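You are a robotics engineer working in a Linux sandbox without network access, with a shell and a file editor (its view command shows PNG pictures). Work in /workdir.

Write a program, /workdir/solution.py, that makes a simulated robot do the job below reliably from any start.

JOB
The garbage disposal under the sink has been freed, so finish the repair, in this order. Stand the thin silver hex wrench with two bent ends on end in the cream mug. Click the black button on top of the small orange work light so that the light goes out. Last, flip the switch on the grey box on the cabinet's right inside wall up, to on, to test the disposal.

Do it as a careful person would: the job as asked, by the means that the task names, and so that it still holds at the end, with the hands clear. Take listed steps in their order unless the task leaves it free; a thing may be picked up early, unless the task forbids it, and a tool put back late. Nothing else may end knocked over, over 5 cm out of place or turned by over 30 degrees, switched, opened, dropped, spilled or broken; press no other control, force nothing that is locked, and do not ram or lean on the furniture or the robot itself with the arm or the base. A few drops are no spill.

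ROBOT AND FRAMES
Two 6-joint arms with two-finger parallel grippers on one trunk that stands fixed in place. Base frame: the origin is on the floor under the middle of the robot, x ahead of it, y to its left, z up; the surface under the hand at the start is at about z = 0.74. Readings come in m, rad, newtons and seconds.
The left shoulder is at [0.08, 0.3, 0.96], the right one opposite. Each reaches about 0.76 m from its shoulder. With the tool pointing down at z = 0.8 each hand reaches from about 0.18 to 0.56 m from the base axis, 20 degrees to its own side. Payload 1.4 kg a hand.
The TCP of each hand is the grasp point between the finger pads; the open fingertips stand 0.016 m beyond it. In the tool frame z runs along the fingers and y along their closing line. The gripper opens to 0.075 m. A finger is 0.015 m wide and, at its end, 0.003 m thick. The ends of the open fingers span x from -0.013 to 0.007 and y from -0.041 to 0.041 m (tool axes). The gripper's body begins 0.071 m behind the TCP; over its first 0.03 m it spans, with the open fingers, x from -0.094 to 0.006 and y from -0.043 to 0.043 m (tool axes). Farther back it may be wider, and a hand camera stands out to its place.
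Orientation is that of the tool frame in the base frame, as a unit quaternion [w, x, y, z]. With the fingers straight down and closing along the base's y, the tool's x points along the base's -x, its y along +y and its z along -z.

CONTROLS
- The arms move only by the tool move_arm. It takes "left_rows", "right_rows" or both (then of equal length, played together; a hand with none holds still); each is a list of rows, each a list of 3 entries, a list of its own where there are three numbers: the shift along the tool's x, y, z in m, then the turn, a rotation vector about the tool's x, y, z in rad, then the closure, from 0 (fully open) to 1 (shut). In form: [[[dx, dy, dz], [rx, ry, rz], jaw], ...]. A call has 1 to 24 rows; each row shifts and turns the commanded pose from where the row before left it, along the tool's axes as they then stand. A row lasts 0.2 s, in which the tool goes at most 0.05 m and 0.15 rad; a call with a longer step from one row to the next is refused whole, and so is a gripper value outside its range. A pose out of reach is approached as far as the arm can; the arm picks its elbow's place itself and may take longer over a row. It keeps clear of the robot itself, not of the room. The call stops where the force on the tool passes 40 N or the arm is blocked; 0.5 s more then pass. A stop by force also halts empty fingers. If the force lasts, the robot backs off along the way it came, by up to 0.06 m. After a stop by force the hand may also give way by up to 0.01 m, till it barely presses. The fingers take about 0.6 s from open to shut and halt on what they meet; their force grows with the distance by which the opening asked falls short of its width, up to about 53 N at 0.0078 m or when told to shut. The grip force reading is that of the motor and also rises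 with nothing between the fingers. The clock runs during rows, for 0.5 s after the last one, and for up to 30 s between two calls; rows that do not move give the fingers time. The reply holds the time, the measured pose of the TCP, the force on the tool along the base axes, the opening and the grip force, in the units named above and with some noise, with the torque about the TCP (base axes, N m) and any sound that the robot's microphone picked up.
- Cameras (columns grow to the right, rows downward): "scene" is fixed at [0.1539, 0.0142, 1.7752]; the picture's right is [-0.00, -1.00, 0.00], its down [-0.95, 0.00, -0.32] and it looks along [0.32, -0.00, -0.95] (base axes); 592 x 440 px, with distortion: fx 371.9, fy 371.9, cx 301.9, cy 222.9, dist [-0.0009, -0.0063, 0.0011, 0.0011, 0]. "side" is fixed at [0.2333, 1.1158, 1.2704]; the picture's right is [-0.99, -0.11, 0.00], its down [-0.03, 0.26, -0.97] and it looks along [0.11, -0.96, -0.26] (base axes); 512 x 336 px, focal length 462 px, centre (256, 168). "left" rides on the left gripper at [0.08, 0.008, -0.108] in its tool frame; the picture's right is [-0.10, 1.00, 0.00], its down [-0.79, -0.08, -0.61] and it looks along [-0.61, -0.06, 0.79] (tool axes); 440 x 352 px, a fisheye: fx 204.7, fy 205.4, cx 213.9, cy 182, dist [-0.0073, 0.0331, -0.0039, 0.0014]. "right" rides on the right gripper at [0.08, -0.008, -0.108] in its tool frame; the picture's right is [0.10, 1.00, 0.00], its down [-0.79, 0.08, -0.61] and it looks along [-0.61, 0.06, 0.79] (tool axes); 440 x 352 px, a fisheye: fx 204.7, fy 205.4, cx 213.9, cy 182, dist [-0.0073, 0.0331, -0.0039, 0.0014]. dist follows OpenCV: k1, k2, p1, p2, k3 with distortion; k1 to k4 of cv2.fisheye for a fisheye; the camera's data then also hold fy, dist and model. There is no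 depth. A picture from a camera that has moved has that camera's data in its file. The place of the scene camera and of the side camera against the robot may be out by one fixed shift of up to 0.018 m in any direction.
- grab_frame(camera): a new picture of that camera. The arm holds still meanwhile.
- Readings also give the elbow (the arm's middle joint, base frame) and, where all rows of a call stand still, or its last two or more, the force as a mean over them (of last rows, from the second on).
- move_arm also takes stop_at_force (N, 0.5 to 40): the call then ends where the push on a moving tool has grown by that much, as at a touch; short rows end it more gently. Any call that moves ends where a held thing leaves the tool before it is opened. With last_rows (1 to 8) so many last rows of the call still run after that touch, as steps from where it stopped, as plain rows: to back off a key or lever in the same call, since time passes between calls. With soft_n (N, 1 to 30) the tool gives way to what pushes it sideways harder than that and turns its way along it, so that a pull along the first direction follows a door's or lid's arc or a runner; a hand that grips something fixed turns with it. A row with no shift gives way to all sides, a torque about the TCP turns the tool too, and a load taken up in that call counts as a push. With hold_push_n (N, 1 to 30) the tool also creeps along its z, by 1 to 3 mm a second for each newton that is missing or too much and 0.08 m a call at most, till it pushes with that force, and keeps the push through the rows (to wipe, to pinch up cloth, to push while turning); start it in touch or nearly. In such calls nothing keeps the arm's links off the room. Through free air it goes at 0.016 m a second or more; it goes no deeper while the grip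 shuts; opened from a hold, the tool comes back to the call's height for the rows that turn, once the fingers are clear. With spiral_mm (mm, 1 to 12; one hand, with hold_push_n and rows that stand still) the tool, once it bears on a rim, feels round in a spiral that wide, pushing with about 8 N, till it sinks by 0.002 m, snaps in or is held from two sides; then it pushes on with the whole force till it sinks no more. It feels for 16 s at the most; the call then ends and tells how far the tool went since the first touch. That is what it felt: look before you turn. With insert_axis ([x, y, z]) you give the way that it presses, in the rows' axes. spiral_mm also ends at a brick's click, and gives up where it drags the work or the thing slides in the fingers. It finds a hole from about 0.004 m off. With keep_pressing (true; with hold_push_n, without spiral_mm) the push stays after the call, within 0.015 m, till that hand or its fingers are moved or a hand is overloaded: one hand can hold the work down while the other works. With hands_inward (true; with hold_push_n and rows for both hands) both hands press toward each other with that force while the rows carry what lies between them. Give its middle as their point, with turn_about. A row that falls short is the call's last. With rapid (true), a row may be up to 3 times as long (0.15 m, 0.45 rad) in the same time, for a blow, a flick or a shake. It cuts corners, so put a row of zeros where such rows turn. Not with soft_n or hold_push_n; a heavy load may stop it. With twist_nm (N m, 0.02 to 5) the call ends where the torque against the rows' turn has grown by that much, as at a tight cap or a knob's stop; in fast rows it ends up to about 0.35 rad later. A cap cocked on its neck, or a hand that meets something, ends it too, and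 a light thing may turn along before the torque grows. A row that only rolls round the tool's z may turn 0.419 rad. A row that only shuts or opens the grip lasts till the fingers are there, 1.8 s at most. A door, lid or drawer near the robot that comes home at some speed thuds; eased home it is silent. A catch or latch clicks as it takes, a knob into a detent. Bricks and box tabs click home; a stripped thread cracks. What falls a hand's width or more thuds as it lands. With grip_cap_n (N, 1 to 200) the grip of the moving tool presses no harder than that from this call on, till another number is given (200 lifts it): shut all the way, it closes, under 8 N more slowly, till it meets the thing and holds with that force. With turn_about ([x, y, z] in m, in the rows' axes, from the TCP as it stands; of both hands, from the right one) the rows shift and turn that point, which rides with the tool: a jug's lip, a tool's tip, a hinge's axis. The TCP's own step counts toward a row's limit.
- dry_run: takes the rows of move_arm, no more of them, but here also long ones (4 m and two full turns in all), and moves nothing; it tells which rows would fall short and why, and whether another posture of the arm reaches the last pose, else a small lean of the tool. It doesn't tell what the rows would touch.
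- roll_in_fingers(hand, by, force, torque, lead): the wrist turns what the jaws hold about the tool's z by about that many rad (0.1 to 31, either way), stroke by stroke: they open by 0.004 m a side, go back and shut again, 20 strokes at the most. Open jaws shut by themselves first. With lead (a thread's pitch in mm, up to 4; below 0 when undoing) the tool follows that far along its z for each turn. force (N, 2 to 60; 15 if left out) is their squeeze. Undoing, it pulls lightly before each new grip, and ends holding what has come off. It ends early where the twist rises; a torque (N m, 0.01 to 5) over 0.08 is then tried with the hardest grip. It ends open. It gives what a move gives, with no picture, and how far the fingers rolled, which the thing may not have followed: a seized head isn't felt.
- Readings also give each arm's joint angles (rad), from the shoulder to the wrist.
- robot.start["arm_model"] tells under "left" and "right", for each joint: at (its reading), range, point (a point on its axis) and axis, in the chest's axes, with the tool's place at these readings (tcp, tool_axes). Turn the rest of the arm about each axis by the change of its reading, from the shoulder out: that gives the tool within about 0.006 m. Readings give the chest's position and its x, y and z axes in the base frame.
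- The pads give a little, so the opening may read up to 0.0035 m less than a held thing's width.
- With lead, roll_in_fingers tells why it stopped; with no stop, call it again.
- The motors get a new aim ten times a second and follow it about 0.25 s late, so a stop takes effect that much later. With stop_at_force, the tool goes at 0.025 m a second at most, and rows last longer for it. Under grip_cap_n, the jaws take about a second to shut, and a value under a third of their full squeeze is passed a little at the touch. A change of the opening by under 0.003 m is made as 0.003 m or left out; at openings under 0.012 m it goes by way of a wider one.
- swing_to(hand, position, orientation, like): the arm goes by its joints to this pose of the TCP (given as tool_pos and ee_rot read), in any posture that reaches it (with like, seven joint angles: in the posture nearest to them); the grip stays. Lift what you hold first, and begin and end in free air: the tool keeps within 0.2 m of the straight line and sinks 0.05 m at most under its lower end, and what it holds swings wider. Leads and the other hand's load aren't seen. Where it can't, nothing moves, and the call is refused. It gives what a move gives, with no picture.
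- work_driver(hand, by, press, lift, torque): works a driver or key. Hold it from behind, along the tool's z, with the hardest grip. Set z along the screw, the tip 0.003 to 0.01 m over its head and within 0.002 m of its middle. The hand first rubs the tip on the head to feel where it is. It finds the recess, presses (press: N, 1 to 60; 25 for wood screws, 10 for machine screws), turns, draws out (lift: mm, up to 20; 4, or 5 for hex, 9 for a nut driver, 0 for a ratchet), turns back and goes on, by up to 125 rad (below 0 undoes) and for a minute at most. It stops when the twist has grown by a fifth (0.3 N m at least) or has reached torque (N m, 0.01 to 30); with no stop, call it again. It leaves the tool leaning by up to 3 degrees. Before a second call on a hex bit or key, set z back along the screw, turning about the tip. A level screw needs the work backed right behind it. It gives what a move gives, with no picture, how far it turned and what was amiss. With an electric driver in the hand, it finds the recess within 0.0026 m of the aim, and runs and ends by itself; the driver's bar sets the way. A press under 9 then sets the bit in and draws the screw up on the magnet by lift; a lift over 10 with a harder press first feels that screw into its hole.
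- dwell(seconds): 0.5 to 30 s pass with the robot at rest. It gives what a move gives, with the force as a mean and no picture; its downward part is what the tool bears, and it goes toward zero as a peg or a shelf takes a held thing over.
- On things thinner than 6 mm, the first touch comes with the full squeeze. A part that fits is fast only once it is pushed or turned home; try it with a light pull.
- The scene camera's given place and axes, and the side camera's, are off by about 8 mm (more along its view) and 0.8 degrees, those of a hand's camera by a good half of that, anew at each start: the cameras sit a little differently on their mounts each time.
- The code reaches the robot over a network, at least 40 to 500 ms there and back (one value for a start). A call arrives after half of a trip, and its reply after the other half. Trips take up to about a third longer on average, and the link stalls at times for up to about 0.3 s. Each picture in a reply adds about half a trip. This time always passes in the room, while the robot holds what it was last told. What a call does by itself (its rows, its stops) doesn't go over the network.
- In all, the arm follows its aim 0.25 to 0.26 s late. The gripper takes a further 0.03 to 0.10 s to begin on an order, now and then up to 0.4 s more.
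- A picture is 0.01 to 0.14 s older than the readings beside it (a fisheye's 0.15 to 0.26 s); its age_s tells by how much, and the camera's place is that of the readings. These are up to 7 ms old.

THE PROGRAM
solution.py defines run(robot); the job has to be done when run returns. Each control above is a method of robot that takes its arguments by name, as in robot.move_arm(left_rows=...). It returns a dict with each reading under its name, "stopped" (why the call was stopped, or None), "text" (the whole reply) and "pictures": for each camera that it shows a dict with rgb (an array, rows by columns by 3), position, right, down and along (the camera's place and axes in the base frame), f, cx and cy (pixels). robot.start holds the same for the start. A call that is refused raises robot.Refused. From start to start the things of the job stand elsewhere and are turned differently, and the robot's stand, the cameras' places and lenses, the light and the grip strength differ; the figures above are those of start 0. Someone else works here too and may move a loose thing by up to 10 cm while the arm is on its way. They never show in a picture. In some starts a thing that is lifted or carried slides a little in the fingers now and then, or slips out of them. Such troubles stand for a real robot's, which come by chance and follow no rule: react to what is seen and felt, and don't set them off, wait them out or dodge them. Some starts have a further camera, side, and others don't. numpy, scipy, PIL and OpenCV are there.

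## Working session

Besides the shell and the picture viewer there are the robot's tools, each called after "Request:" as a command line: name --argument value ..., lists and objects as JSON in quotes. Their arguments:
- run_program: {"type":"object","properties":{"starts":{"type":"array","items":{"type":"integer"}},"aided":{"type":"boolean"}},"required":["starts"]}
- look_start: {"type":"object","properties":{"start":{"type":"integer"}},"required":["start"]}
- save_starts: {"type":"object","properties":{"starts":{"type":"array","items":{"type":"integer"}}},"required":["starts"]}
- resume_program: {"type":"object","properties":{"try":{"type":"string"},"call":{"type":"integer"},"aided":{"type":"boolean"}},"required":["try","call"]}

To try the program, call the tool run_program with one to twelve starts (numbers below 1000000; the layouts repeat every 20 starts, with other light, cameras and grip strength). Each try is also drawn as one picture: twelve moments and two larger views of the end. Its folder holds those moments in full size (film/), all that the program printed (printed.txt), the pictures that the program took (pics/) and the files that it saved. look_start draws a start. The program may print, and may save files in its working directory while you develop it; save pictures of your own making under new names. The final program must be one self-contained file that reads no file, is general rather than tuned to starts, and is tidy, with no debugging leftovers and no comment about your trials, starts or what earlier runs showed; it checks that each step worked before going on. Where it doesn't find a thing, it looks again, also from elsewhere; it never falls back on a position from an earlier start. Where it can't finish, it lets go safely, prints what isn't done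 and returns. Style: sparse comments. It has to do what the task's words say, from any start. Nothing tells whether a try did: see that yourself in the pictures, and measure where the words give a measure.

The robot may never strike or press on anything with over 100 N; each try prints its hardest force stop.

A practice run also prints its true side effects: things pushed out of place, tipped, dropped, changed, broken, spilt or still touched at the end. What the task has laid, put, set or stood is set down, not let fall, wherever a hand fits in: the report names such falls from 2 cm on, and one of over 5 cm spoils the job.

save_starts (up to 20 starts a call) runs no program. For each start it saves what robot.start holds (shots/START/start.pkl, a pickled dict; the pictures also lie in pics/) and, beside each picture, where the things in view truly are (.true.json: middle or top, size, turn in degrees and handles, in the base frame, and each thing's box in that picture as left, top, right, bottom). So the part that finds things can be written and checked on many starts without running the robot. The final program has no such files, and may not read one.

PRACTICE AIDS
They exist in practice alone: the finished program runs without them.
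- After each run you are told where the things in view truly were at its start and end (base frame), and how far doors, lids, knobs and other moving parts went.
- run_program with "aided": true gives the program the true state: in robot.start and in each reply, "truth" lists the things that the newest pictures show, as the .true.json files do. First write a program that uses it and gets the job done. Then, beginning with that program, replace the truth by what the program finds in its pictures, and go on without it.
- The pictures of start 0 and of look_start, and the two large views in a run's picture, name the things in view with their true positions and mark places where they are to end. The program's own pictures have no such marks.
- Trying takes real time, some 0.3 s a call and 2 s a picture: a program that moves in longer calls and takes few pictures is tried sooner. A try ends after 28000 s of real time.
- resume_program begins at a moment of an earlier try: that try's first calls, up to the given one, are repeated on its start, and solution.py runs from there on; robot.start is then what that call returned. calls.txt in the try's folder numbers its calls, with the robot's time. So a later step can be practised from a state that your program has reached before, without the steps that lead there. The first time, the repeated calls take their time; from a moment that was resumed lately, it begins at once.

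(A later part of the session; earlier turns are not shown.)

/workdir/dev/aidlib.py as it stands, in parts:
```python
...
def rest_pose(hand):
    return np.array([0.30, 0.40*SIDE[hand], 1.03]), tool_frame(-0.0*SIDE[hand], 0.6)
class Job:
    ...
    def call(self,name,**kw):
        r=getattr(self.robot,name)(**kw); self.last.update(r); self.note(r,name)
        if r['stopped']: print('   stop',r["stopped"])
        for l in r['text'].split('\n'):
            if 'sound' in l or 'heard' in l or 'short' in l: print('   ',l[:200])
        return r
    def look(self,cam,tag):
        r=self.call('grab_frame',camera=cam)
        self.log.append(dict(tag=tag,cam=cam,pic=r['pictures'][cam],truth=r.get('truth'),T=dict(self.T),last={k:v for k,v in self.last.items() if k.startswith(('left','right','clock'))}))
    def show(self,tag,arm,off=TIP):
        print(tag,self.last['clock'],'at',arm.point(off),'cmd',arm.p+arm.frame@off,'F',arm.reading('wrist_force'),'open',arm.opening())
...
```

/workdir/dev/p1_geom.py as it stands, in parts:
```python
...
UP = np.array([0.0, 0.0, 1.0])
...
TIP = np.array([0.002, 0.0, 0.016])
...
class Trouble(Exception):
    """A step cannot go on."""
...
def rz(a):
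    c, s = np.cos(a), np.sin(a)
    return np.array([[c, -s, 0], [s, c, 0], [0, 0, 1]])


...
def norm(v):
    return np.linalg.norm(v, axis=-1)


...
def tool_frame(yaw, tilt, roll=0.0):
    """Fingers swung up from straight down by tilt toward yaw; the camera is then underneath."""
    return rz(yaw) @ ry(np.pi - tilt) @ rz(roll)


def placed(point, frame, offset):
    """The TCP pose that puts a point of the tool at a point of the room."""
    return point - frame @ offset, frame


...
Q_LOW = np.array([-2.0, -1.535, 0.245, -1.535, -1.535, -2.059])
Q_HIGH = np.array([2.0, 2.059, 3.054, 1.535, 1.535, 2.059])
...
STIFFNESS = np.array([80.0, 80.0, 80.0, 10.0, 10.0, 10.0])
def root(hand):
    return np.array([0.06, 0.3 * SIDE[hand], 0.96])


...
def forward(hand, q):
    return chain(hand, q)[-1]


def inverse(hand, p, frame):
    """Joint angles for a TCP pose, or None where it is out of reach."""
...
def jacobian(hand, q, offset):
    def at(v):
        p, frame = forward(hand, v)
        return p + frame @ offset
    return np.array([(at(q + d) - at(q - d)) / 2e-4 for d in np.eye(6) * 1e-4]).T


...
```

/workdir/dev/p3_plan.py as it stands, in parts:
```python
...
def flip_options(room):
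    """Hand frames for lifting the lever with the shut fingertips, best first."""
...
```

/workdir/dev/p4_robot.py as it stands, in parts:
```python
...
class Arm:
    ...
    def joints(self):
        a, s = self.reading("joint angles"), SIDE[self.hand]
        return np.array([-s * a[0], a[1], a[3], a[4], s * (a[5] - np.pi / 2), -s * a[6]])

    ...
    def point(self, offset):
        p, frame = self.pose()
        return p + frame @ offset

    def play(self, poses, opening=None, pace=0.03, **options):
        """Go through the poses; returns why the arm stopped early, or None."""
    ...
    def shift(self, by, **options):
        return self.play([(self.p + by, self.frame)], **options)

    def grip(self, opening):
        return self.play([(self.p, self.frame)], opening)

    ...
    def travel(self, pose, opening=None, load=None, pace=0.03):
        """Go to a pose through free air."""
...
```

Request:
run_program --starts '[15]' --aided true

```text
start 15: the program ran to its end; ended at 51 s after 33 calls; force stops 0; side effects: none; picture: runs/006_start15/film.png
truly, at the start (base frame, m): offset hex wrench middle [0.279, 0.23, 0.743], turned -4.0 degrees; mug middle [0.281, -0.102, 0.787], turned -58.0 degrees; work light button middle [0.357, 0.35, 0.825], slid to -0.0 (shut 0.0, open 0.003); disposal switch middle [0.817, 0.061, 1.034], turned to -25.0 degrees (shut -25.0, open 25.0); work light middle [0.357, 0.35, 0.781], turned -90.0 degrees; water pump pliers middle [0.472, 0.279, 0.748], turned -82.0 degrees; radish end middle [0.474, -0.17, 0.751], turned 25.0 degrees; flat screwdriver middle [0.572, 0.31, 0.755], turned -96.0 degrees; radish end middle [0.462, -0.125, 0.75], turned -5.0 degrees; scrubbing brush middle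 [0.572, -0.44, 0.782], turned -5.0 degrees; tongs middle [0.575, -0.176, 0.755], turned -90.0 degrees; radish end middle [0.474, -0.08, 0.751], turned -35.0 degrees; carrot end middle [0.477, 0.059, 0.755], turned -10.0 degrees; scrap bowl middle [0.492, 0.05, 0.774], turned -90.0 degrees; carrot end middle [0.507, 0.058, 0.755], turned -50.0 degrees; carrot end middle [0.492, 0.033, 0.755], turned -90.0 degrees
truly, at the end (base frame, m): offset hex wrench middle [0.279, 0.23, 0.743], turned -4.0 degrees; mug middle [0.281, -0.102, 0.787], turned -58.0 degrees; work light button middle [0.357, 0.35, 0.825], slid to -0.0 (shut 0.0, open 0.003); disposal switch middle [0.817, 0.061, 1.034], turned to -25.0 degrees (shut -25.0, open 25.0); radish end middle [0.474, -0.17, 0.751], turned 25.0 degrees; radish end middle [0.462, -0.125, 0.75], turned -5.0 degrees; scrubbing brush middle [0.572, -0.44, 0.782], turned -5.0 degrees; tongs middle [0.575, -0.176, 0.755], turned -90.0 degrees; radish end middle [0.474, -0.08, 0.751], turned -35.0 degrees; right cabinet door middle [0.707, -0.228, 1.047], turned to 177.0 degrees (shut 0.0, open 178.0); flat screwdriver middle [0.572, 0.31, 0.755], turned -96.0 degrees; carrot end middle [0.492, 0.033, 0.755], turned -90.0 degrees; scrap bowl middle [0.492, 0.05, 0.774], turned -90.0 degrees; blue drain tray middle [1.084, 0.346, 0.749], turned -86.0 degrees; carrot end middle [0.477, 0.059, 0.755], turned -10.0 degrees; carrot end middle [0.507, 0.058, 0.755], turned -50.0 degrees
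truly, parts that move: work light button slides from 0 (shut) to 3 (open) mm: -0 at the start, -0 to -0 on the way, -0 at the end; disposal switch turns from -25 (shut) to 25 (open) degrees: -25 at the start, -25 to -25 on the way, -25 at the end; right cabinet door turns from 0 (shut) to 178 (open) degrees: 177 at the start, 177 to 177 on the way, 177 at the end
 T [0.02 0.06 0.04]
bend 0.45
ext dq [-0.002   0.017  -0.0118  0.0056 -0.0072 -0.005 ] F [-9.6  0.   1.2] T [ 0.01 -0.08  0.04]
up dq [-0.002   0.001  -0.0098  0.0066 -0.0072 -0.005 ] F [ 8.5  0.3 -1.4] T [0.02 0.04 0.02]
up dq [-0.002  -0.025  -0.0048  0.0026 -0.0072 -0.005 ] F [ 0.9  0.5 -3.3] T [ 0.08 -0.1   0.04]
down dq [-0.002   0.024  -0.0078 -0.0024 -0.0072 -0.005 ] F [-2.  -0.4  2.1] T [0.01 0.05 0.04]
bend 0.35
ext dq [-0.002   0.0188 -0.0158  0.0078 -0.0072 -0.005 ] F [-16.8  -0.3   0.8] T [ 0.04 -0.15  0.  ]
up dq [-0.002  -0.0032 -0.0048  0.0018 -0.0072 -0.005 ] F [-6.   0.2 -1.3] T [ 0.03 -0.03  0.03]
up dq [-0.002  -0.0182 -0.0068  0.0058 -0.0072 -0.005 ] F [-7.8 -0.3 -1.3] T [ 0.04 -0.16  0.05]
down dq [ 0.      0.0118  0.0042 -0.0142 -0.0072 -0.005 ] F [-9.4  0.   0.6] T [0.04 0.02 0.01]
bend 0.28
ext dq [-0.002   0.018  -0.0118  0.0056 -0.0072 -0.005 ] F [-6.  -0.3  0.6] T [ 0.   -0.05  0.06]
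up dq [-0.002  -0.002  -0.0088  0.0046 -0.0052 -0.005 ] F [-4.6  0.2 -1.4] T [ 0.02 -0.02  0.05]
up dq [-0.002  -0.016  -0.0088  0.0116 -0.0052 -0.003 ] F [-2.1 -0.3 -0.9] T [ 0.04 -0.13  0.05]
down dq [-0.002   0.02   -0.0118  0.0006 -0.0052 -0.005 ] F [-8.9 -0.2  1.6] T [ 0.03 -0.01  0.06]
bend 0.2
ext dq [ 0.      0.0051  0.0092 -0.0045 -0.0052 -0.005 ] F [-7.4  0.   0.5] T [ 0.06 -0.02  0.04]
up dq [ 0.     -0.0189  0.0322 -0.0175 -0.0052 -0.003 ] F [ 1.  -0.2 -1.2] T [ 0.06 -0.04 -0.01]
up dq [ 0.     -0.0399  0.0252 -0.0125 -0.0052 -0.003 ] F [-0.9  0.1 -2.4] T [ 0.03 -0.09  0.02]
down dq [-0.002   0.0171 -0.0018 -0.0055 -0.0052 -0.003 ] F [4.6 0.5 0.7] T [0.01 0.1  0.06]
bend 0.12
ext dq [ 0.      0.0172 -0.0168  0.0085 -0.0052 -0.003 ] F [-2.4  0.1  1.3] T [0.03 0.02 0.03]
up dq [ 0.      0.0012 -0.0198  0.0145 -0.0052 -0.003 ] F [ 1.8 -0.5 -1. ] T [ 0.01 -0.02  0.02]
up dq [ 0.      0.0012 -0.0408  0.0205 -0.0052 -0.003 ] F [-6.2 -0.1 -2. ] T [ 0.05 -0.13  0.03]
down dq [-0.002   0.0192 -0.0118 -0.0035 -0.0052 -0.003 ] F [-1.3  0.2  2.2] T [0.   0.09 0.04]
bend 0.05
ext dq [ 0.      0.0294 -0.0378  0.0173 -0.0052 -0.003 ] F [-4.5 -0.4  1.8] T [ 0.03 -0.02  0.01]
up dq [ 0.      0.0114 -0.0518  0.0303 -0.0052 -0.003 ] F [ 7.1  0.3 -3.4] T [0.05 0.03 0.02]
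up dq [ 0.      0.0074 -0.0138  0.0053 -0.0052 -0.003 ] F [-4.3  0.1  0.6] T [-0.02 -0.06  0.01]
down dq [ 0.      0.0314 -0.0358  0.0153 -0.0052 -0.003 ] F [-4.9 -0.4  1.3] T [ 0.01 -0.06  0.03]
back dq [ 0.     -0.0142  0.0002 -0.0102 -0.0052 -0.003 ] F [11.6  0.2 -1.1] T [0.05 0.1  0.05]
```

```bash
cd /workdir/dev; cat > e2.py <<'E'
    T=job.T;room=job.room
    t=T['disposal switch'];pv,ax=room.cabinet=np.array(t['pivot']),rz(np.arctan2(-t['axis'][0],t['axis'][1]))
    f=flip_options(room)
    if f: _,h,F,*_=f[0]
    else:
        h='left';d=pv-root(h);F=tool_frame(np.arctan2(d[1],d[0]),np.pi/2+0.26)
    a=job.arms[h];under=np.array([-0.014,0,-0.012]) if f else np.array([-0.017,0,-0.012])
    u=pv+ax@under+[0,0,0.013]+ax@([0,-0.008,0] if h=='right' else [0,0,0]);fw=F[:,2]*[1,1,0]
    a.shift(0.08*UP);a.travel(rest_pose(h))
    def sync(p,F):
        x,y,z,w=Rotation.from_matrix(F).as_quat()
        job.call('swing_to',hand=h,position=p.tolist(),orientation=[w,x,y,z]);a.p,a.frame=p,F
    a.travel(placed(u-0.18*fw,F,TIP));job.look(h,'sw180')
    a.travel(placed(u-0.11*fw,F,TIP));sync(*placed(u-0.10*fw,F,TIP));job.look(h,'sw100')
    qc=inverse(h,a.p,a.frame)
    def go(q1,opening=None,step=0.015):
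        nonlocal qc
        q1=np.clip(q1,Q_LOW,Q_HIGH);n=int(np.abs(q1-qc).max()/step)+1
        s=a.play([forward(h,qc+(q1-qc)*t) for t in np.arange(1,n+1)/n],opening);qc=q1
        if s: raise Trouble(s)
    def reach(p,tries=4):
        qd=inverse(h,*placed(p,F,TIP))
        while qd is None:
            p=p-0.001*fw;qd=inverse(h,*placed(p,F,TIP))
        for k in range(tries):
            e=qd-a.joints()
            if k and norm(a.point(TIP)-p)<0.003: break
            go(qc+e*(1 if k==0 else 0.7),0.024);job.show('reach',a);print('    ',p-a.point(TIP),qd-a.joints())
        return qd
    reach(u-0.06*fw);job.look(h,'sw60');reach(u-0.03*fw);job.look(h,'sw30');qd=reach(u);job.look(h,'sw0');job.look('side','sw0')
    a.jaw=1;a.play([(a.p,a.frame)],grip_cap_n=20);job.show('grip',a);job.look(h,'swgrip');job.look('side','swgrip')
    J=jacobian(h,qd,TIP);z0=a.point(TIP)[2];q0=qc.copy()
    for k in range(1,16):
        dq=J.T@(UP*k)/STIFFNESS;dq[1]-=min(k,4)*0.006
        go(q0+dq);job.show('lift',a);print('    ',k,a.point(TIP)[2]-z0,a.joints(),T['disposal switch']['now'])
        if T['disposal switch']['now']>20: break
    job.look(h,'swup');job.look('side','swup')
    go(a.joints());job.show('relax',a);print(T['disposal switch']['now'])
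    a.grip(0.024);print(T['disposal switch']['now'])
    reach(u-0.05*fw,1);job.look(h,'sw50after');reach(u-0.1*fw,1);job.look(h,'sw100after');job.look('scene','end')
    r=job.call('dwell',seconds=1);print(r['text'][-200:])
E
cat p1_geom.py p3_plan.py p4_robot.py aidlib.py e2.py > ../solution.py
```

```text
(no output)
```

Request:
run_program --starts '[0,13,15]' --aided true

```text
start 0: the program crashed; ended at 30 s after 21 calls; force stops 0; side effects: disposal switch is still touched; picture: runs/007_start0/film.png
truly, at the start (base frame, m): offset hex wrench middle [0.297, 0.125, 0.743], turned -40.0 degrees; mug middle [0.327, -0.141, 0.787], turned 176.0 degrees; work light button middle [0.378, 0.25, 0.825], slid to -0.0 (shut 0.0, open 0.003); disposal switch middle [0.717, -0.039, 1.034], turned to -25.0 degrees (shut -25.0, open 25.0); work light middle [0.378, 0.25, 0.781], turned -90.0 degrees; radish end middle [0.495, -0.27, 0.751], turned 25.0 degrees; radish end middle [0.483, -0.225, 0.75], turned -5.0 degrees; water pump pliers middle [0.493, 0.179, 0.748], turned -82.0 degrees; radish end middle [0.495, -0.18, 0.751], turned -35.0 degrees; adjustable spanner middle [0.42, 0.48, 0.748], turned -90.0 degrees; tongs middle [0.595, -0.276, 0.755], turned -90.0 degrees; flat screwdriver middle [0.593, 0.21, 0.755], turned -96.0 degrees; right cabinet door middle [0.607, -0.328, 1.047], turned to 177.0 degrees (shut 0.0, open 178.0); scrubbing brush middle [0.472, -0.54, 0.782], turned -5.0 degrees; carrot end middle [0.513, -0.067, 0.755], turned -90.0 degrees; scrap bowl middle [0.513, -0.05, 0.774], turned -90.0 degrees
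truly, at the end (base frame, m): offset hex wrench middle [0.297, 0.125, 0.743], turned -40.0 degrees; mug middle [0.327, -0.141, 0.787], turned 176.0 degrees; work light button middle [0.378, 0.25, 0.825], slid to -0.0 (shut 0.0, open 0.003); disposal switch middle [0.717, -0.039, 1.034], turned to -24.9 degrees (shut -25.0, open 25.0); radish end middle [0.495, -0.27, 0.751], turned 25.0 degrees; radish end middle [0.483, -0.225, 0.75], turned -5.0 degrees; radish end middle [0.495, -0.18, 0.751], turned -35.0 degrees; tongs middle [0.595, -0.276, 0.755], turned -90.0 degrees; right cabinet door middle [0.607, -0.328, 1.047], turned to 177.0 degrees (shut 0.0, open 178.0); scrubbing brush middle [0.472, -0.54, 0.782], turned -5.0 degrees; carrot end middle [0.513, -0.067, 0.755], turned -90.0 degrees; scrap bowl middle [0.513, -0.05, 0.774], turned -90.0 degrees; carrot end middle [0.498, -0.041, 0.755], turned -10.0 degrees; carrot end middle [0.528, -0.042, 0.755], turned -50.0 degrees; flat screwdriver middle [0.593, 0.21, 0.755], turned -96.0 degrees; tank temperature dial middle [1.093, 0.098, 1.053], turned to 0.0 degrees (shut -70.0, open 70.0)
truly, parts that move: work light button slides from 0 (shut) to 3 (open) mm: -0 at the start, -0 to -0 on the way, -0 at the end; disposal switch turns from -25 (shut) to 25 (open) degrees: -25 at the start, -25 to -24.9 on the way, -24.9 at the end; right cabinet door turns from 0 (shut) to 178 (open) degrees: 177 at the start, 177 to 177 on the way, 177 at the end; tank temperature dial turns from -70 (shut) to 70 (open) degrees: 0 at the start, 0 to 0 on the way, 0 at the end
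reach 16.3 at [ 0.6625 -0.0164  1.0425] cmd [ 0.6659 -0.0158  1.0357] F [-6.6  2.6  0.8] open 0.0246
     [ 0.0009  0.0009 -0.0015] [ 0.0021  0.0011 -0.001   0.0054 -0.0036 -0.002 ]
reach 19.6 at [ 0.6901 -0.0264  1.041 ] cmd [ 0.6928 -0.0269  1.0338] F [-7.1  4.   0.6] open 0.0246
     [-0.0004 -0.0008  0.    ] [-0.0001 -0.003  -0.0006  0.0082 -0.0012 -0.0033]
reach 23.5 at [ 0.7147 -0.0375  1.0403] cmd [ 0.7187 -0.0387  1.0338] F [-17.7   9.4   0.4] open 0.0244
     [ 0.0013 -0.0015  0.0007] [-0.0008  0.0129 -0.0185 -0.0046 -0.0003  0.0025]
grip 25.1 at [ 0.7156 -0.0407  1.0416] cmd [ 0.7187 -0.0387  1.0338] F [-1.8  0.4 -0.2] open 0.0147
lift 26.8 at [ 0.7155 -0.0408  1.0422] cmd [ 0.7172 -0.038   1.0543] F [-8.1  3.  -2.4] open 0.0147
     1 0.0006000180951986067 [-0.497   1.004   1.152  -0.859   0.0702  0.014 ] -25.0
lift 27.8 at [ 0.7157 -0.0406  1.0434] cmd [ 0.7151 -0.037   1.0748] F [-7.2  3.7 -3.3] open 0.0147
     2 0.0017791730713532239 [-0.497   1.002   1.15   -0.86    0.0712  0.016 ] -25.0
lift 28.8 at [ 0.7158 -0.0404  1.044 ] cmd [ 0.7124 -0.0356  1.0951] F [-4.9  2.2 -2.5] open 0.0147
     3 0.00237917307135338 [-0.497   1.002   1.15   -0.86    0.0712  0.016 ] -25.0
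   stop stopped in row 2 (left hand): the arm was blocked (hand on something outside); the commanded pose is now the measured one
Traceback (most recent call last):
  File "solution.py", line 467, in run
    try: work(job)
         ~~~~^^^^^
  File "solution.py", line 504, in work
    go(q0+dq);job.show('lift',a);print('    ',k,a.point(TIP)[2]-z0,a.joints(),T['disposal switch']['now'])
    ~~^^^^^^^
  File "solution.py", line 489, in go
    if s: raise Trouble(s)
          ^^^^^^^^^^^^^^^^
<run_path>.Trouble: stopped in row 2 (left hand): the arm was blocked (hand on something outside); the commanded pose is now the measured one

start 13: the program crashed; ended at 37 s after 26 calls; force stops 0; side effects: disposal switch is still touched; picture: runs/007_start13/film.png
truly, at the start (base frame, m): offset hex wrench middle [0.328, -0.045, 0.743], turned -39.0 degrees; mug middle [0.377, -0.28, 0.787], turned -65.0 degrees; work light button middle [0.475, 0.15, 0.825], slid to -0.0 (shut 0.0, open 0.003); disposal switch middle [0.817, -0.139, 1.034], turned to -25.0 degrees (shut -25.0, open 25.0); adjustable spanner middle [0.52, 0.38, 0.748], turned -90.0 degrees; work light middle [0.475, 0.15, 0.781], turned -90.0 degrees; radish end middle [0.58, -0.325, 0.75], turned -5.0 degrees; radish end middle [0.592, -0.28, 0.751], turned -35.0 degrees; radish end middle [0.592, -0.37, 0.751], turned 25.0 degrees; carrot end middle [0.61, -0.167, 0.755], turned -90.0 degrees; scrap bowl middle [0.61, -0.15, 0.774], turned -90.0 degrees; carrot end middle [0.595, -0.141, 0.755], turned -10.0 degrees; carrot end middle [0.625, -0.142, 0.755], turned -50.0 degrees; water pump pliers middle [0.59, 0.079, 0.748], turned -82.0 degrees; sponge middle [0.55,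 0.555, 0.756]; tongs middle [0.692, -0.376, 0.755], turned -90.0 degrees
truly, at the end (base frame, m): offset hex wrench middle [0.328, -0.045, 0.743], turned -39.0 degrees; mug middle [0.377, -0.28, 0.787], turned -65.0 degrees; work light button middle [0.475, 0.15, 0.825], slid to -0.0 (shut 0.0, open 0.003); disposal switch middle [0.817, -0.139, 1.034], turned to -24.7 degrees (shut -25.0, open 25.0); adjustable spanner middle [0.52, 0.38, 0.748], turned -90.0 degrees; work light middle [0.475, 0.15, 0.781], turned -90.0 degrees; right cabinet door middle [0.707, -0.428, 1.047], turned to 177.0 degrees (shut 0.0, open 178.0); water pump pliers middle [0.59, 0.079, 0.748], turned -82.0 degrees; scrap bowl middle [0.61, -0.15, 0.774], turned -90.0 degrees; carrot end middle [0.625, -0.142, 0.755], turned -50.0 degrees; sponge middle [0.55, 0.555, 0.756]; carrot end middle [0.61, -0.167, 0.755], turned -90.0 degrees; carrot end middle [0.595, -0.141, 0.755], turned -10.0 degrees; tongs middle [0.692, -0.376, 0.755], turned -90.0 degrees; flat screwdriver middle [0.69, 0.11, 0.755], turned -96.0 degrees; radish end middle [0.592, -0.28, 0.751], turned -35.0 degrees
truly, parts that move: work light button slides from 0 (shut) to 3 (open) mm: -0 at the start, -0 to -0 on the way, -0 at the end; disposal switch turns from -25 (shut) to 25 (open) degrees: -25 at the start, -25 to -24.7 on the way, -24.7 at the end; right cabinet door turns from 0 (shut) to 178 (open) degrees: 177 at the start, 177 to 177 on the way, 177 at the end
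.0016] [ 0.0013 -0.0022  0.0082 -0.0038 -0.0033 -0.0017]
reach 26.7 at [ 0.8141 -0.1456  1.0409] cmd [ 0.8177 -0.1474  1.0322] F [-10.4  -3.    0.7] open 0.0242
     [ 0.0019 -0.0014  0.0001] [-0.0044  0.0115 -0.0265  0.0184  0.0054  0.0006]
grip 28.9 at [ 0.8152 -0.1461  1.0386] cmd [ 0.8177 -0.1474  1.0322] F [-6.2 -2.   0.1] open 0.0094
lift 30.0 at [ 0.8152 -0.1466  1.0396] cmd [ 0.8157 -0.1476  1.0525] F [-16.9  -5.1  -0.5] open 0.0094
     1 0.0009856200929310166 [ 0.305   1.302   0.578  -0.611  -0.4292 -0.126 ] -25.0
lift 30.9 at [ 0.8157 -0.1466  1.041 ] cmd [ 0.8131 -0.148   1.0728] F [-13.8  -4.2  -3.3] open 0.0094
     2 0.002348722330609343 [ 0.307   1.306   0.564  -0.599  -0.4332 -0.122 ] -24.9
lift 32.0 at [ 0.8156 -0.1454  1.0415] cmd [ 0.8099 -0.1486  1.0929] F [-19.8  -5.5  -3.3] open 0.0094
     3 0.0028995173250701 [ 0.309   1.307   0.555  -0.588  -0.4362 -0.122 ] -24.8
lift 33.0 at [ 0.8152 -0.1468  1.044 ] cmd [ 0.8061 -0.1494  1.113 ] F [12.6  5.3 -4.8] open 0.0094
     4 0.005375435416709706 [ 0.305   1.302   0.564  -0.597  -0.4342 -0.119 ] -24.8
lift 34.0 at [ 0.8143 -0.1471  1.0436] cmd [ 0.8025 -0.1501  1.1285] F [-12.1  -3.4  -6.1] open 0.0094
     5 0.005004116531678537 [ 0.305   1.295   0.578  -0.606  -0.4342 -0.12  ] -24.8
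lift 34.9 at [ 0.8148 -0.147   1.0455] cmd [ 0.7986 -0.1509  1.1439] F [14.7  5.3 -7.4] open 0.0094
     6 0.006847176000756239 [ 0.305   1.297   0.571  -0.604  -0.4342 -0.119 ] -24.9
lift 35.9 at [ 0.8143 -0.1468  1.045 ] cmd [ 0.7942 -0.1518  1.1591] F [-18.2  -5.   -6.8] open 0.0094
     7 0.006375828384872051 [ 0.307   1.29    0.585  -0.613  -0.4342 -0.12  ] -24.9
   stop stopped in row 2 (right hand): the arm was blocked (hand on something outside); the commanded pose is now the measured one
Traceback (most recent call last):
  File "solution.py", line 467, in run
    try: work(job)
         ~~~~^^^^^
  File "solution.py", line 504, in work
    go(q0+dq);job.show('lift',a);print('    ',k,a.point(TIP)[2]-z0,a.joints(),T['disposal switch']['now'])
    ~~^^^^^^^
  File "solution.py", line 489, in go
    if s: raise Trouble(s)
          ^^^^^^^^^^^^^^^^
<run_path>.Trouble: stopped in row 2 (right hand): the arm was blocked (hand on something outside); the commanded pose is now the measured one

start 15: the program ran to its end; ended at 70 s after 46 calls; force stops 0; side effects: none; picture: runs/007_start15/film.png
truly, at the start (base frame, m): offset hex wrench middle [0.279, 0.23, 0.743], turned -4.0 degrees; mug middle [0.281, -0.102, 0.787], turned -58.0 degrees; work light button middle [0.357, 0.35, 0.825], slid to -0.0 (shut 0.0, open 0.003); disposal switch middle [0.817, 0.061, 1.034], turned to -25.0 degrees (shut -25.0, open 25.0); work light middle [0.357, 0.35, 0.781], turned -90.0 degrees; water pump pliers middle [0.472, 0.279, 0.748], turned -82.0 degrees; radish end middle [0.474, -0.17, 0.751], turned 25.0 degrees; flat screwdriver middle [0.572, 0.31, 0.755], turned -96.0 degrees; radish end middle [0.462, -0.125, 0.75], turned -5.0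 degrees; scrubbing brush middle [0.572, -0.44, 0.782], turned -5.0 degrees; tongs middle [0.575, -0.176, 0.755], turned -90.0 degrees; radish end middle [0.474, -0.08, 0.751], turned -35.0 degrees; carrot end middle [0.477, 0.059, 0.755], turned -10.0 degrees; scrap bowl middle [0.492, 0.05, 0.774], turned -90.0 degrees; carrot end middle [0.507, 0.058, 0.755], turned -50.0 degrees; carrot end middle [0.492, 0.033, 0.755], turned -90.0 degrees
truly, at the end (base frame, m): offset hex wrench middle [0.279, 0.23, 0.743], turned -4.0 degrees; mug middle [0.281, -0.102, 0.787], turned -58.0 degrees; work light button middle [0.357, 0.35, 0.825], slid to -0.0 (shut 0.0, open 0.003); disposal switch middle [0.817, 0.061, 1.034], turned to -25.0 degrees (shut -25.0, open 25.0); radish end middle [0.474, -0.17, 0.751], turned 25.0 degrees; radish end middle [0.462, -0.125, 0.75], turned -5.0 degrees; scrubbing brush middle [0.572, -0.44, 0.782], turned -5.0 degrees; tongs middle [0.575, -0.176, 0.755], turned -90.0 degrees; radish end middle [0.474, -0.08, 0.751], turned -35.0 degrees; right cabinet door middle [0.707, -0.228, 1.047], turned to 177.0 degrees (shut 0.0, open 178.0); scrap bowl middle [0.492, 0.05, 0.774], turned -90.0 degrees; carrot end middle [0.507, 0.058, 0.755], turned -50.0 degrees; carrot end middle [0.492, 0.033, 0.755], turned -90.0 degrees; carrot end middle [0.477, 0.059, 0.755], turned -10.0 degrees; flat screwdriver middle [0.572, 0.31, 0.755], turned -96.0 degrees; water pump pliers middle [0.472, 0.279, 0.748], turned -82.0 degrees
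truly, parts that move: work light button slides from 0 (shut) to 3 (open) mm: -0 at the start, -0 to -0 on the way, -0 at the end; disposal switch turns from -25 (shut) to 25 (open) degrees: -25 at the start, -25 to -25 on the way, -25 at the end; right cabinet door turns from 0 (shut) to 178 (open) degrees: 177 at the start, 177 to 177 on the way, 177 at the end; tank temperature dial turns from -70 (shut) to 70 (open) degrees: 0 at the start, 0 to 0 on the way, 0 at the end
.6 -0.2] open 0.0
     5 0.08723714132777527 [-0.311   1.319   0.389  -0.604   0.0072  0.005 ] -25.0
lift 37.3 at [0.798  0.0647 1.1315] cmd [0.7925 0.065  1.1529] F [ 1.1 -0.2 -2. ] open 0.0
     6 0.0929642133097599 [-0.311   1.318   0.387  -0.616   0.0092  0.003 ] -25.0
lift 38.2 at [0.7912 0.0663 1.1585] cmd [0.7876 0.0666 1.1695] F [-3.5  1.5  0.1] open 0.0
     7 0.11993030441689911 [-0.311   1.3     0.37   -0.639   0.0092  0.005 ] -25.0
lift 39.2 at [0.7863 0.0688 1.1735] cmd [0.7821 0.0683 1.186 ] F [ 8.5 -2.7 -1.3] open 0.0
     8 0.13487305471562405 [-0.311   1.286   0.382  -0.681   0.0072  0.003 ] -25.0
lift 40.2 at [0.7797 0.0708 1.1901] cmd [0.7763 0.0702 1.2022] F [-3.4  0.6 -1.6] open 0.0
     9 0.1515159379488087 [-0.311   1.255   0.415  -0.728   0.0072  0.003 ] -25.0
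lift 41.1 at [0.7727 0.0734 1.2103] cmd [0.7699 0.0723 1.2183] F [-1.4  0.9 -1.2] open 0.0
     10 0.17174303751747821 [-0.311   1.248   0.394  -0.745   0.0072  0.005 ] -25.0
lift 42.2 at [0.7681 0.0746 1.2194] cmd [0.7631 0.0744 1.234 ] F [-3.8  1.1 -0.8] open 0.0
     11 0.18086520020745622 [-0.311   1.239   0.405  -0.778   0.0072  0.005 ] -25.0
lift 43.2 at [0.7577 0.0783 1.2472] cmd [0.7558 0.0768 1.2496] F [-0.9 -0.7  0.2] open 0.0
     12 0.20859653975870174 [-0.309   1.25    0.326  -0.773   0.0072  0.007 ] -25.0
lift 44.2 at [0.7508 0.0807 1.2608] cmd [0.7481 0.0792 1.2648] F [-4.   1.5  1.4] open 0.0
     13 0.22225472699676319 [-0.309   1.23    0.34   -0.803   0.0052  0.007 ] -25.0
lift 45.2 at [0.7466 0.0811 1.2662] cmd [0.7399 0.0819 1.2798] F [ 5.8 -2.2 -1.3] open 0.0
     14 0.22761400718499925 [-0.311   1.23    0.344  -0.836   0.0072  0.007 ] -25.0
lift 46.2 at [0.7293 0.0873 1.2991] cmd [0.7313 0.0846 1.2944] F [-2.5  1.   1.1] open 0.0
     15 0.26048183518392354 [-0.309   1.232   0.272  -0.848   0.0052  0.007 ] -25.0
relax 47.8 at [0.726  0.0893 1.3046] cmd [0.7293 0.0877 1.299 ] F [-0.6 -0.1  0.9] open 0.0
-25.0
-25.0
reach 61.0 at [0.7758 0.0734 1.037 ] cmd [0.7732 0.0733 1.05  ] F [ 9.8 -3.5 -0.4] open 0.024
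     [-0.0089  0.002   0.004 ] [-0.0011 -0.0474  0.0809 -0.0358  0.0016 -0.0007]
reach 68.2 at [0.7205 0.0906 1.0405] cmd [0.7178 0.0901 1.0521] F [ 5.4 -1.5 -1.2] open 0.024
     [ 0.0002 -0.0009  0.0005] [-0.0019  0.0055 -0.0021 -0.0106  0.0024 -0.0004]
ngles: [0.003, 0.466, 0.0, 1.63, 1.044, 1.566, -0.005]
right_elbow: [0.1989, -0.2999, 1.1961]
chest position: [-0.0001, -0.0001, 0.9598]
chest axes: [[1.0, 0.0, 0.0], [0.0, 1.0, 0.0], [0.0, 0.0, 1.0]]
```

```bash
cd /workdir; ls; ls dev runs; cat dev/p1_geom.py
```

```text
dev
k0.py
pics
runs
shots
solution.py
start0
tab.py
dev:
aided1.py
aidlib.py
cam.py
e1.py
e2.py
kin.py
ov.py
p1_geom.py
p3_plan.py
p4_robot.py
probe1.py
t_plan.py
util.py
vlog.py

runs:
002_start0
005_start0
005_start13
006_start15
007_start0
007_start13
007_start15
"""Stand the hex wrench in the mug, click the work light off, flip the disposal switch on."""
import itertools
import re

import cv2
import numpy as np
from scipy import ndimage
from scipy.optimize import least_squares, minimize
from scipy.spatial.transform import Rotation

TABLE = 0.74
UP = np.array([0.0, 0.0, 1.0])
SIDE = {"left": 1.0, "right": -1.0}

# Sizes of the things, in metres.
SHAFT, LEG, ROD = 0.111, 0.027, 0.003
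MUG_R, MUG_TOP, MUG_FLOOR = 0.0372, TABLE + 0.095, TABLE + 0.008
BUTTON_R, BUTTON_TOP = 0.009, TABLE + 0.087
SWITCH_Z = TABLE + 0.30

# Points of the hand in the tool frame.
TIP = np.array([0.002, 0.0, 0.016])
PINCH = np.array([0.002, 0.0, 0.013])


class Trouble(Exception):
    """A step cannot go on."""


def rx(a):
    c, s = np.cos(a), np.sin(a)
    return np.array([[1, 0, 0], [0, c, -s], [0, s, c]])


def ry(a):
    c, s = np.cos(a), np.sin(a)
    return np.array([[c, 0, s], [0, 1, 0], [-s, 0, c]])


def rz(a):
    c, s = np.cos(a), np.sin(a)
    return np.array([[c, -s, 0], [s, c, 0], [0, 0, 1]])


def turn(vector):
    return cv2.Rodrigues(np.asarray(vector, float))[0]


def rotvec(matrix):
    return Rotation.from_matrix(matrix).as_rotvec()


def norm(v):
    return np.linalg.norm(v, axis=-1)


def wrap(a):
    return (a + np.pi) % (2 * np.pi) - np.pi


def heading(a):
    return np.array([np.cos(a), np.sin(a), 0.0])


def tool_frame(yaw, tilt, roll=0.0):
    """Fingers swung up from straight down by tilt toward yaw; the camera is then underneath."""
    return rz(yaw) @ ry(np.pi - tilt) @ rz(roll)


def placed(point, frame, offset):
    """The TCP pose that puts a point of the tool at a point of the room."""
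    return point - frame @ offset, frame


# ---------------------------------------------------------------- kinematics

Q_LOW = np.array([-2.0, -1.535, 0.245, -1.535, -1.535, -2.059])
Q_HIGH = np.array([2.0, 2.059, 3.054, 1.535, 1.535, 2.059])
UPPER, FORE, CRANK, NECK = 0.264, np.hypot(0.245, 0.06), np.arctan2(0.06, 0.245), 0.074
WRIST = np.array([-0.044, 0.0, -0.1663])
FLANGE = ry(np.pi / 2)
STIFFNESS = np.array([80.0, 80.0, 80.0, 10.0, 10.0, 10.0])


def root(hand):
    return np.array([0.06, 0.3 * SIDE[hand], 0.96])


def chain(hand, q):
    """Origins and frames of shoulder, elbow, wrist pitch, wrist centre and tool."""
    swing = rz(q[0])
    shoulder = root(hand) + 0.02 * swing[:, 0]
    upper = swing @ ry(q[1])
    elbow = shoulder + UPPER * upper[:, 2]
    fore = swing @ ry(q[1] + q[2] - np.pi / 2)
    pitch = elbow + fore @ [0.245, 0, 0.06]
    neck = fore @ ry(q[3])
    wrist = pitch + NECK * neck[:, 0]
    tool = neck @ rz(q[4]) @ rx(q[5]) @ FLANGE
    return (shoulder, upper), (elbow, fore), (pitch, neck), (wrist, neck), (wrist - tool @ WRIST, tool)


def forward(hand, q):
    return chain(hand, q)[-1]


def inverse(hand, p, frame):
    """Joint angles for a TCP pose, or None where it is out of reach."""
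    w = p + frame @ WRIST - root(hand)
    swing = np.arctan2(w[1], w[0])
    m = rz(-swing) @ frame @ FLANGE.T
    yaw, pitch = np.arcsin(np.clip(m[1, 0], -1, 1)), np.arctan2(-m[2, 0], m[0, 0])
    rest = (ry(pitch) @ rz(yaw)).T @ m
    r, z = np.hypot(w[0], w[1]) - 0.02 - NECK * np.cos(pitch), w[2] + NECK * np.sin(pitch)
    c = (r * r + z * z - UPPER ** 2 - FORE ** 2) / (2 * UPPER * FORE)
    if abs(c) > 1:
        return None
    bend = np.arccos(c)
    lift = np.arctan2(r, z) - np.arctan2(FORE * np.sin(bend), UPPER + FORE * np.cos(bend))
    q = np.array([swing, lift, bend + CRANK, wrap(pitch - lift - bend - CRANK + np.pi / 2), yaw,
                  np.arctan2(rest[2, 1], rest[1, 1])])
    return q if slack(q) >= 0 else None


def slack(q):
    return min((q - Q_LOW).min(), (Q_HIGH - q).min())


def jacobian(hand, q, offset):
    def at(v):
        p, frame = forward(hand, v)
        return p + frame @ offset
    return np.array([(at(q + d) - at(q - d)) / 2e-4 for d in np.eye(6) * 1e-4]).T


# ---------------------------------------------------------------- collision model

FINGER_BALLS = np.array([[-0.006, 0.004, -0.016, 0.011], [-0.012, 0.006, -0.042, 0.017],
                         [-0.046, 0.003, -0.051, 0.014], [-0.084, 0.003, -0.058, 0.011]])
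HAND_BALLS = np.array([[x, y, -0.088, 0.019] for x in (-0.012, -0.044, -0.076) for y in (-0.026, 0.026)]
                      + [[-0.044, 0, -0.12, 0.036], [-0.044, 0, -0.166, 0.036], [0.015, 0, -0.12, 0.01],
                         [0.04, 0, -0.12, 0.01], [0.062, 0, -0.12, 0.01], [0.089, 0, -0.12, 0.021]])
LINK_BALLS = (np.array([[0, 0, z, 0.042] for z in (0.0, 0.07, 0.14, 0.2, 0.264)]),
              np.array([[x, 0, 0.06, 0.038] for x in (0.04, 0.09, 0.14, 0.19)]),
              np.array([[0, 0, 0, 0.044]]), np.array([[0, 0, 0.066, 0.042]]))
ARM_BALL_COUNT = 9

# The cabinet about the switch's pivot (x inward, y left, z up): low and high corners of boxes.
CABINET = np.array([[[-0.082, -0.075, -0.3], [-0.06, -0.024, 0.32]],
                    [[-0.06, -0.075, -0.3], [0.5, -0.036, 0.32]],
                    [[-0.126, -0.29, -0.3], [-0.09, -0.062, 0.32]],
                    [[-0.142, -0.53, -0.3], [-0.09, -0.29, 0.32]],
                    [[-0.11, -0.075, 0.29], [0.5, 0.86, 0.5]],
                    [[-0.13, 0.78, -0.3], [0.5, 1.3, 0.32]],
                    [[0.12, -0.075, -0.3], [0.5, 0.86, 0.32]],
                    [[-0.003, -0.036, -0.058], [0.12, 0.036, 0.058]]])
TRUNK = np.array([[[-0.1, -0.42, 0.8], [0.16, 0.42, 0.862]], [[-0.07, -0.04, 0.86], [0.01, 0.04, 1.9]]])


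def balls(hand, q, opening=0.075, load=None):
    """Spheres (x, y, z, r) that cover the arm, the hand and what it holds."""
    fingers = [np.c_[FINGER_BALLS[:, 0], s * (FINGER_BALLS[:, 1] + opening / 2), FINGER_BALLS[:, 2:]] for s in (-1, 1)]
    tool = np.vstack([HAND_BALLS] + fingers + ([] if load is None else [load]))
    return np.vstack([np.c_[b[:, :3] @ frame.T + p, b[:, 3]]
                      for b, (p, frame) in zip(LINK_BALLS + (tool,), chain(hand, q))])


def box_distance(points, boxes):
    d = np.maximum(boxes[None, :, 0] - points[:, None], points[:, None] - boxes[None, :, 1])
    return (norm(np.maximum(d, 0)) + np.minimum(d.max(2), 0)).min(1)


def slab_distance(across, above):
    return np.hypot(np.maximum(across, 0), np.maximum(above, 0)) + np.minimum(np.maximum(across, above), 0)


class Room:
    """What the arms must keep off."""
    STEP, CORNER, SHAPE = 0.004, np.array([0.1, -0.7]), (200, 350)

    def __init__(self):
        self.cabinet = None
        self.posts = {}
        self.clutter = []
        self.arms = {}

    def lookup(self, field, points):
        cell = np.clip(np.rint((points[..., :2] - self.CORNER) / self.STEP).astype(int), 0, np.array(self.SHAPE) - 1)
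        return field[cell[..., 0], cell[..., 1]]

    def gaps(self, hand, spheres, skip=()):
        p = spheres[:, :3]
        d = p[:, 2] - TABLE
        if self.cabinet is not None and "cabinet" not in skip:
            pivot, frame = self.cabinet
            d = np.minimum(d, box_distance((p - pivot) @ frame, CABINET))
        for name, (centre, radius, top) in self.posts.items():
            if name not in skip:
                d = np.minimum(d, slab_distance(norm(p[:, :2] - centre[:2]) - radius, p[:, 2] - top))
        for field, top in self.clutter:
            d = np.minimum(d, slab_distance(self.lookup(field, p), p[:, 2] - top))
        for name, other in self.arms.items():
            if name != hand:
                d = np.minimum(d, (norm(p[:, None] - other[None, :, :3]) - other[None, :, 3]).min(1))
        outer = slice(ARM_BALL_COUNT, None)
        own = np.vstack([spheres[:4], np.r_[root(hand) - 0.06 * UP, 0.05]])
        d[outer] = np.minimum(d[outer], box_distance(p[outer], TRUNK))
        d[outer] = np.minimum(d[outer], (norm(p[outer, None] - own[None, :, :3]) - own[None, :, 3]).min(1))
        return d - spheres[:, 3]

    def gap(self, hand, q, opening=0.075, load=None, skip=()):
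        return self.gaps(hand, balls(hand, q, opening, load), skip).min()


def between(hand, a, b, straight):
    """Postures from a to b, by the joints or with the TCP on a straight line."""
    pa, pb = forward(hand, a)[0], forward(hand, b)[0]
    count = int(max(np.abs(b - a).max() / 0.05, norm(pb - pa) / 0.015)) + 2
    path = [a + t * (b - a) for t in np.linspace(0, 1, count)]
    if straight:
        path = [a] + [inverse(hand, pa + t * (pb - pa), forward(hand, q)[1])
                      for t, q in zip(np.linspace(0, 1, count)[1:-1], path[1:-1])] + [b]
        if any(q is None for q in path) or np.abs(np.diff(path, axis=0)).max() > 0.2:
            return None
    return path


def find_path(room, hand, start, goal, opening=0.075, load=None):
    """Postures from start to goal that keep off the room; None if there is no such way."""
    ends = [room.gaps(hand, balls(hand, q, opening, load)) for q in (start, goal)]

    def leg(a, b, need):
        for straight in (True, False):
            path = between(hand, a, b, straight)
            if path and all((room.gaps(hand, balls(hand, q, opening, load)) >= need).all() for q in path[1:-1]):
                return path

    rng = np.random.default_rng(0)
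    middle = (start + goal) / 2
    for margin in (0.035, 0.02):
        need = np.minimum(margin, np.minimum(*ends) - 0.003)
        path = leg(start, goal, need)
        if path:
            return path
        for spread in np.linspace(0.1, 0.9, 150):
            via = np.clip(middle + spread * rng.normal(size=6) * [0.6, 0.8, 0.8, 1, 0.5, 0.5], Q_LOW + 0.15, Q_HIGH - 0.2)
            if room.gap(hand, via, opening, load) > margin:
                first = leg(start, via, need)
                second = first and leg(via, goal, need)
                if second:
                    return first + second[1:]
    return None
```

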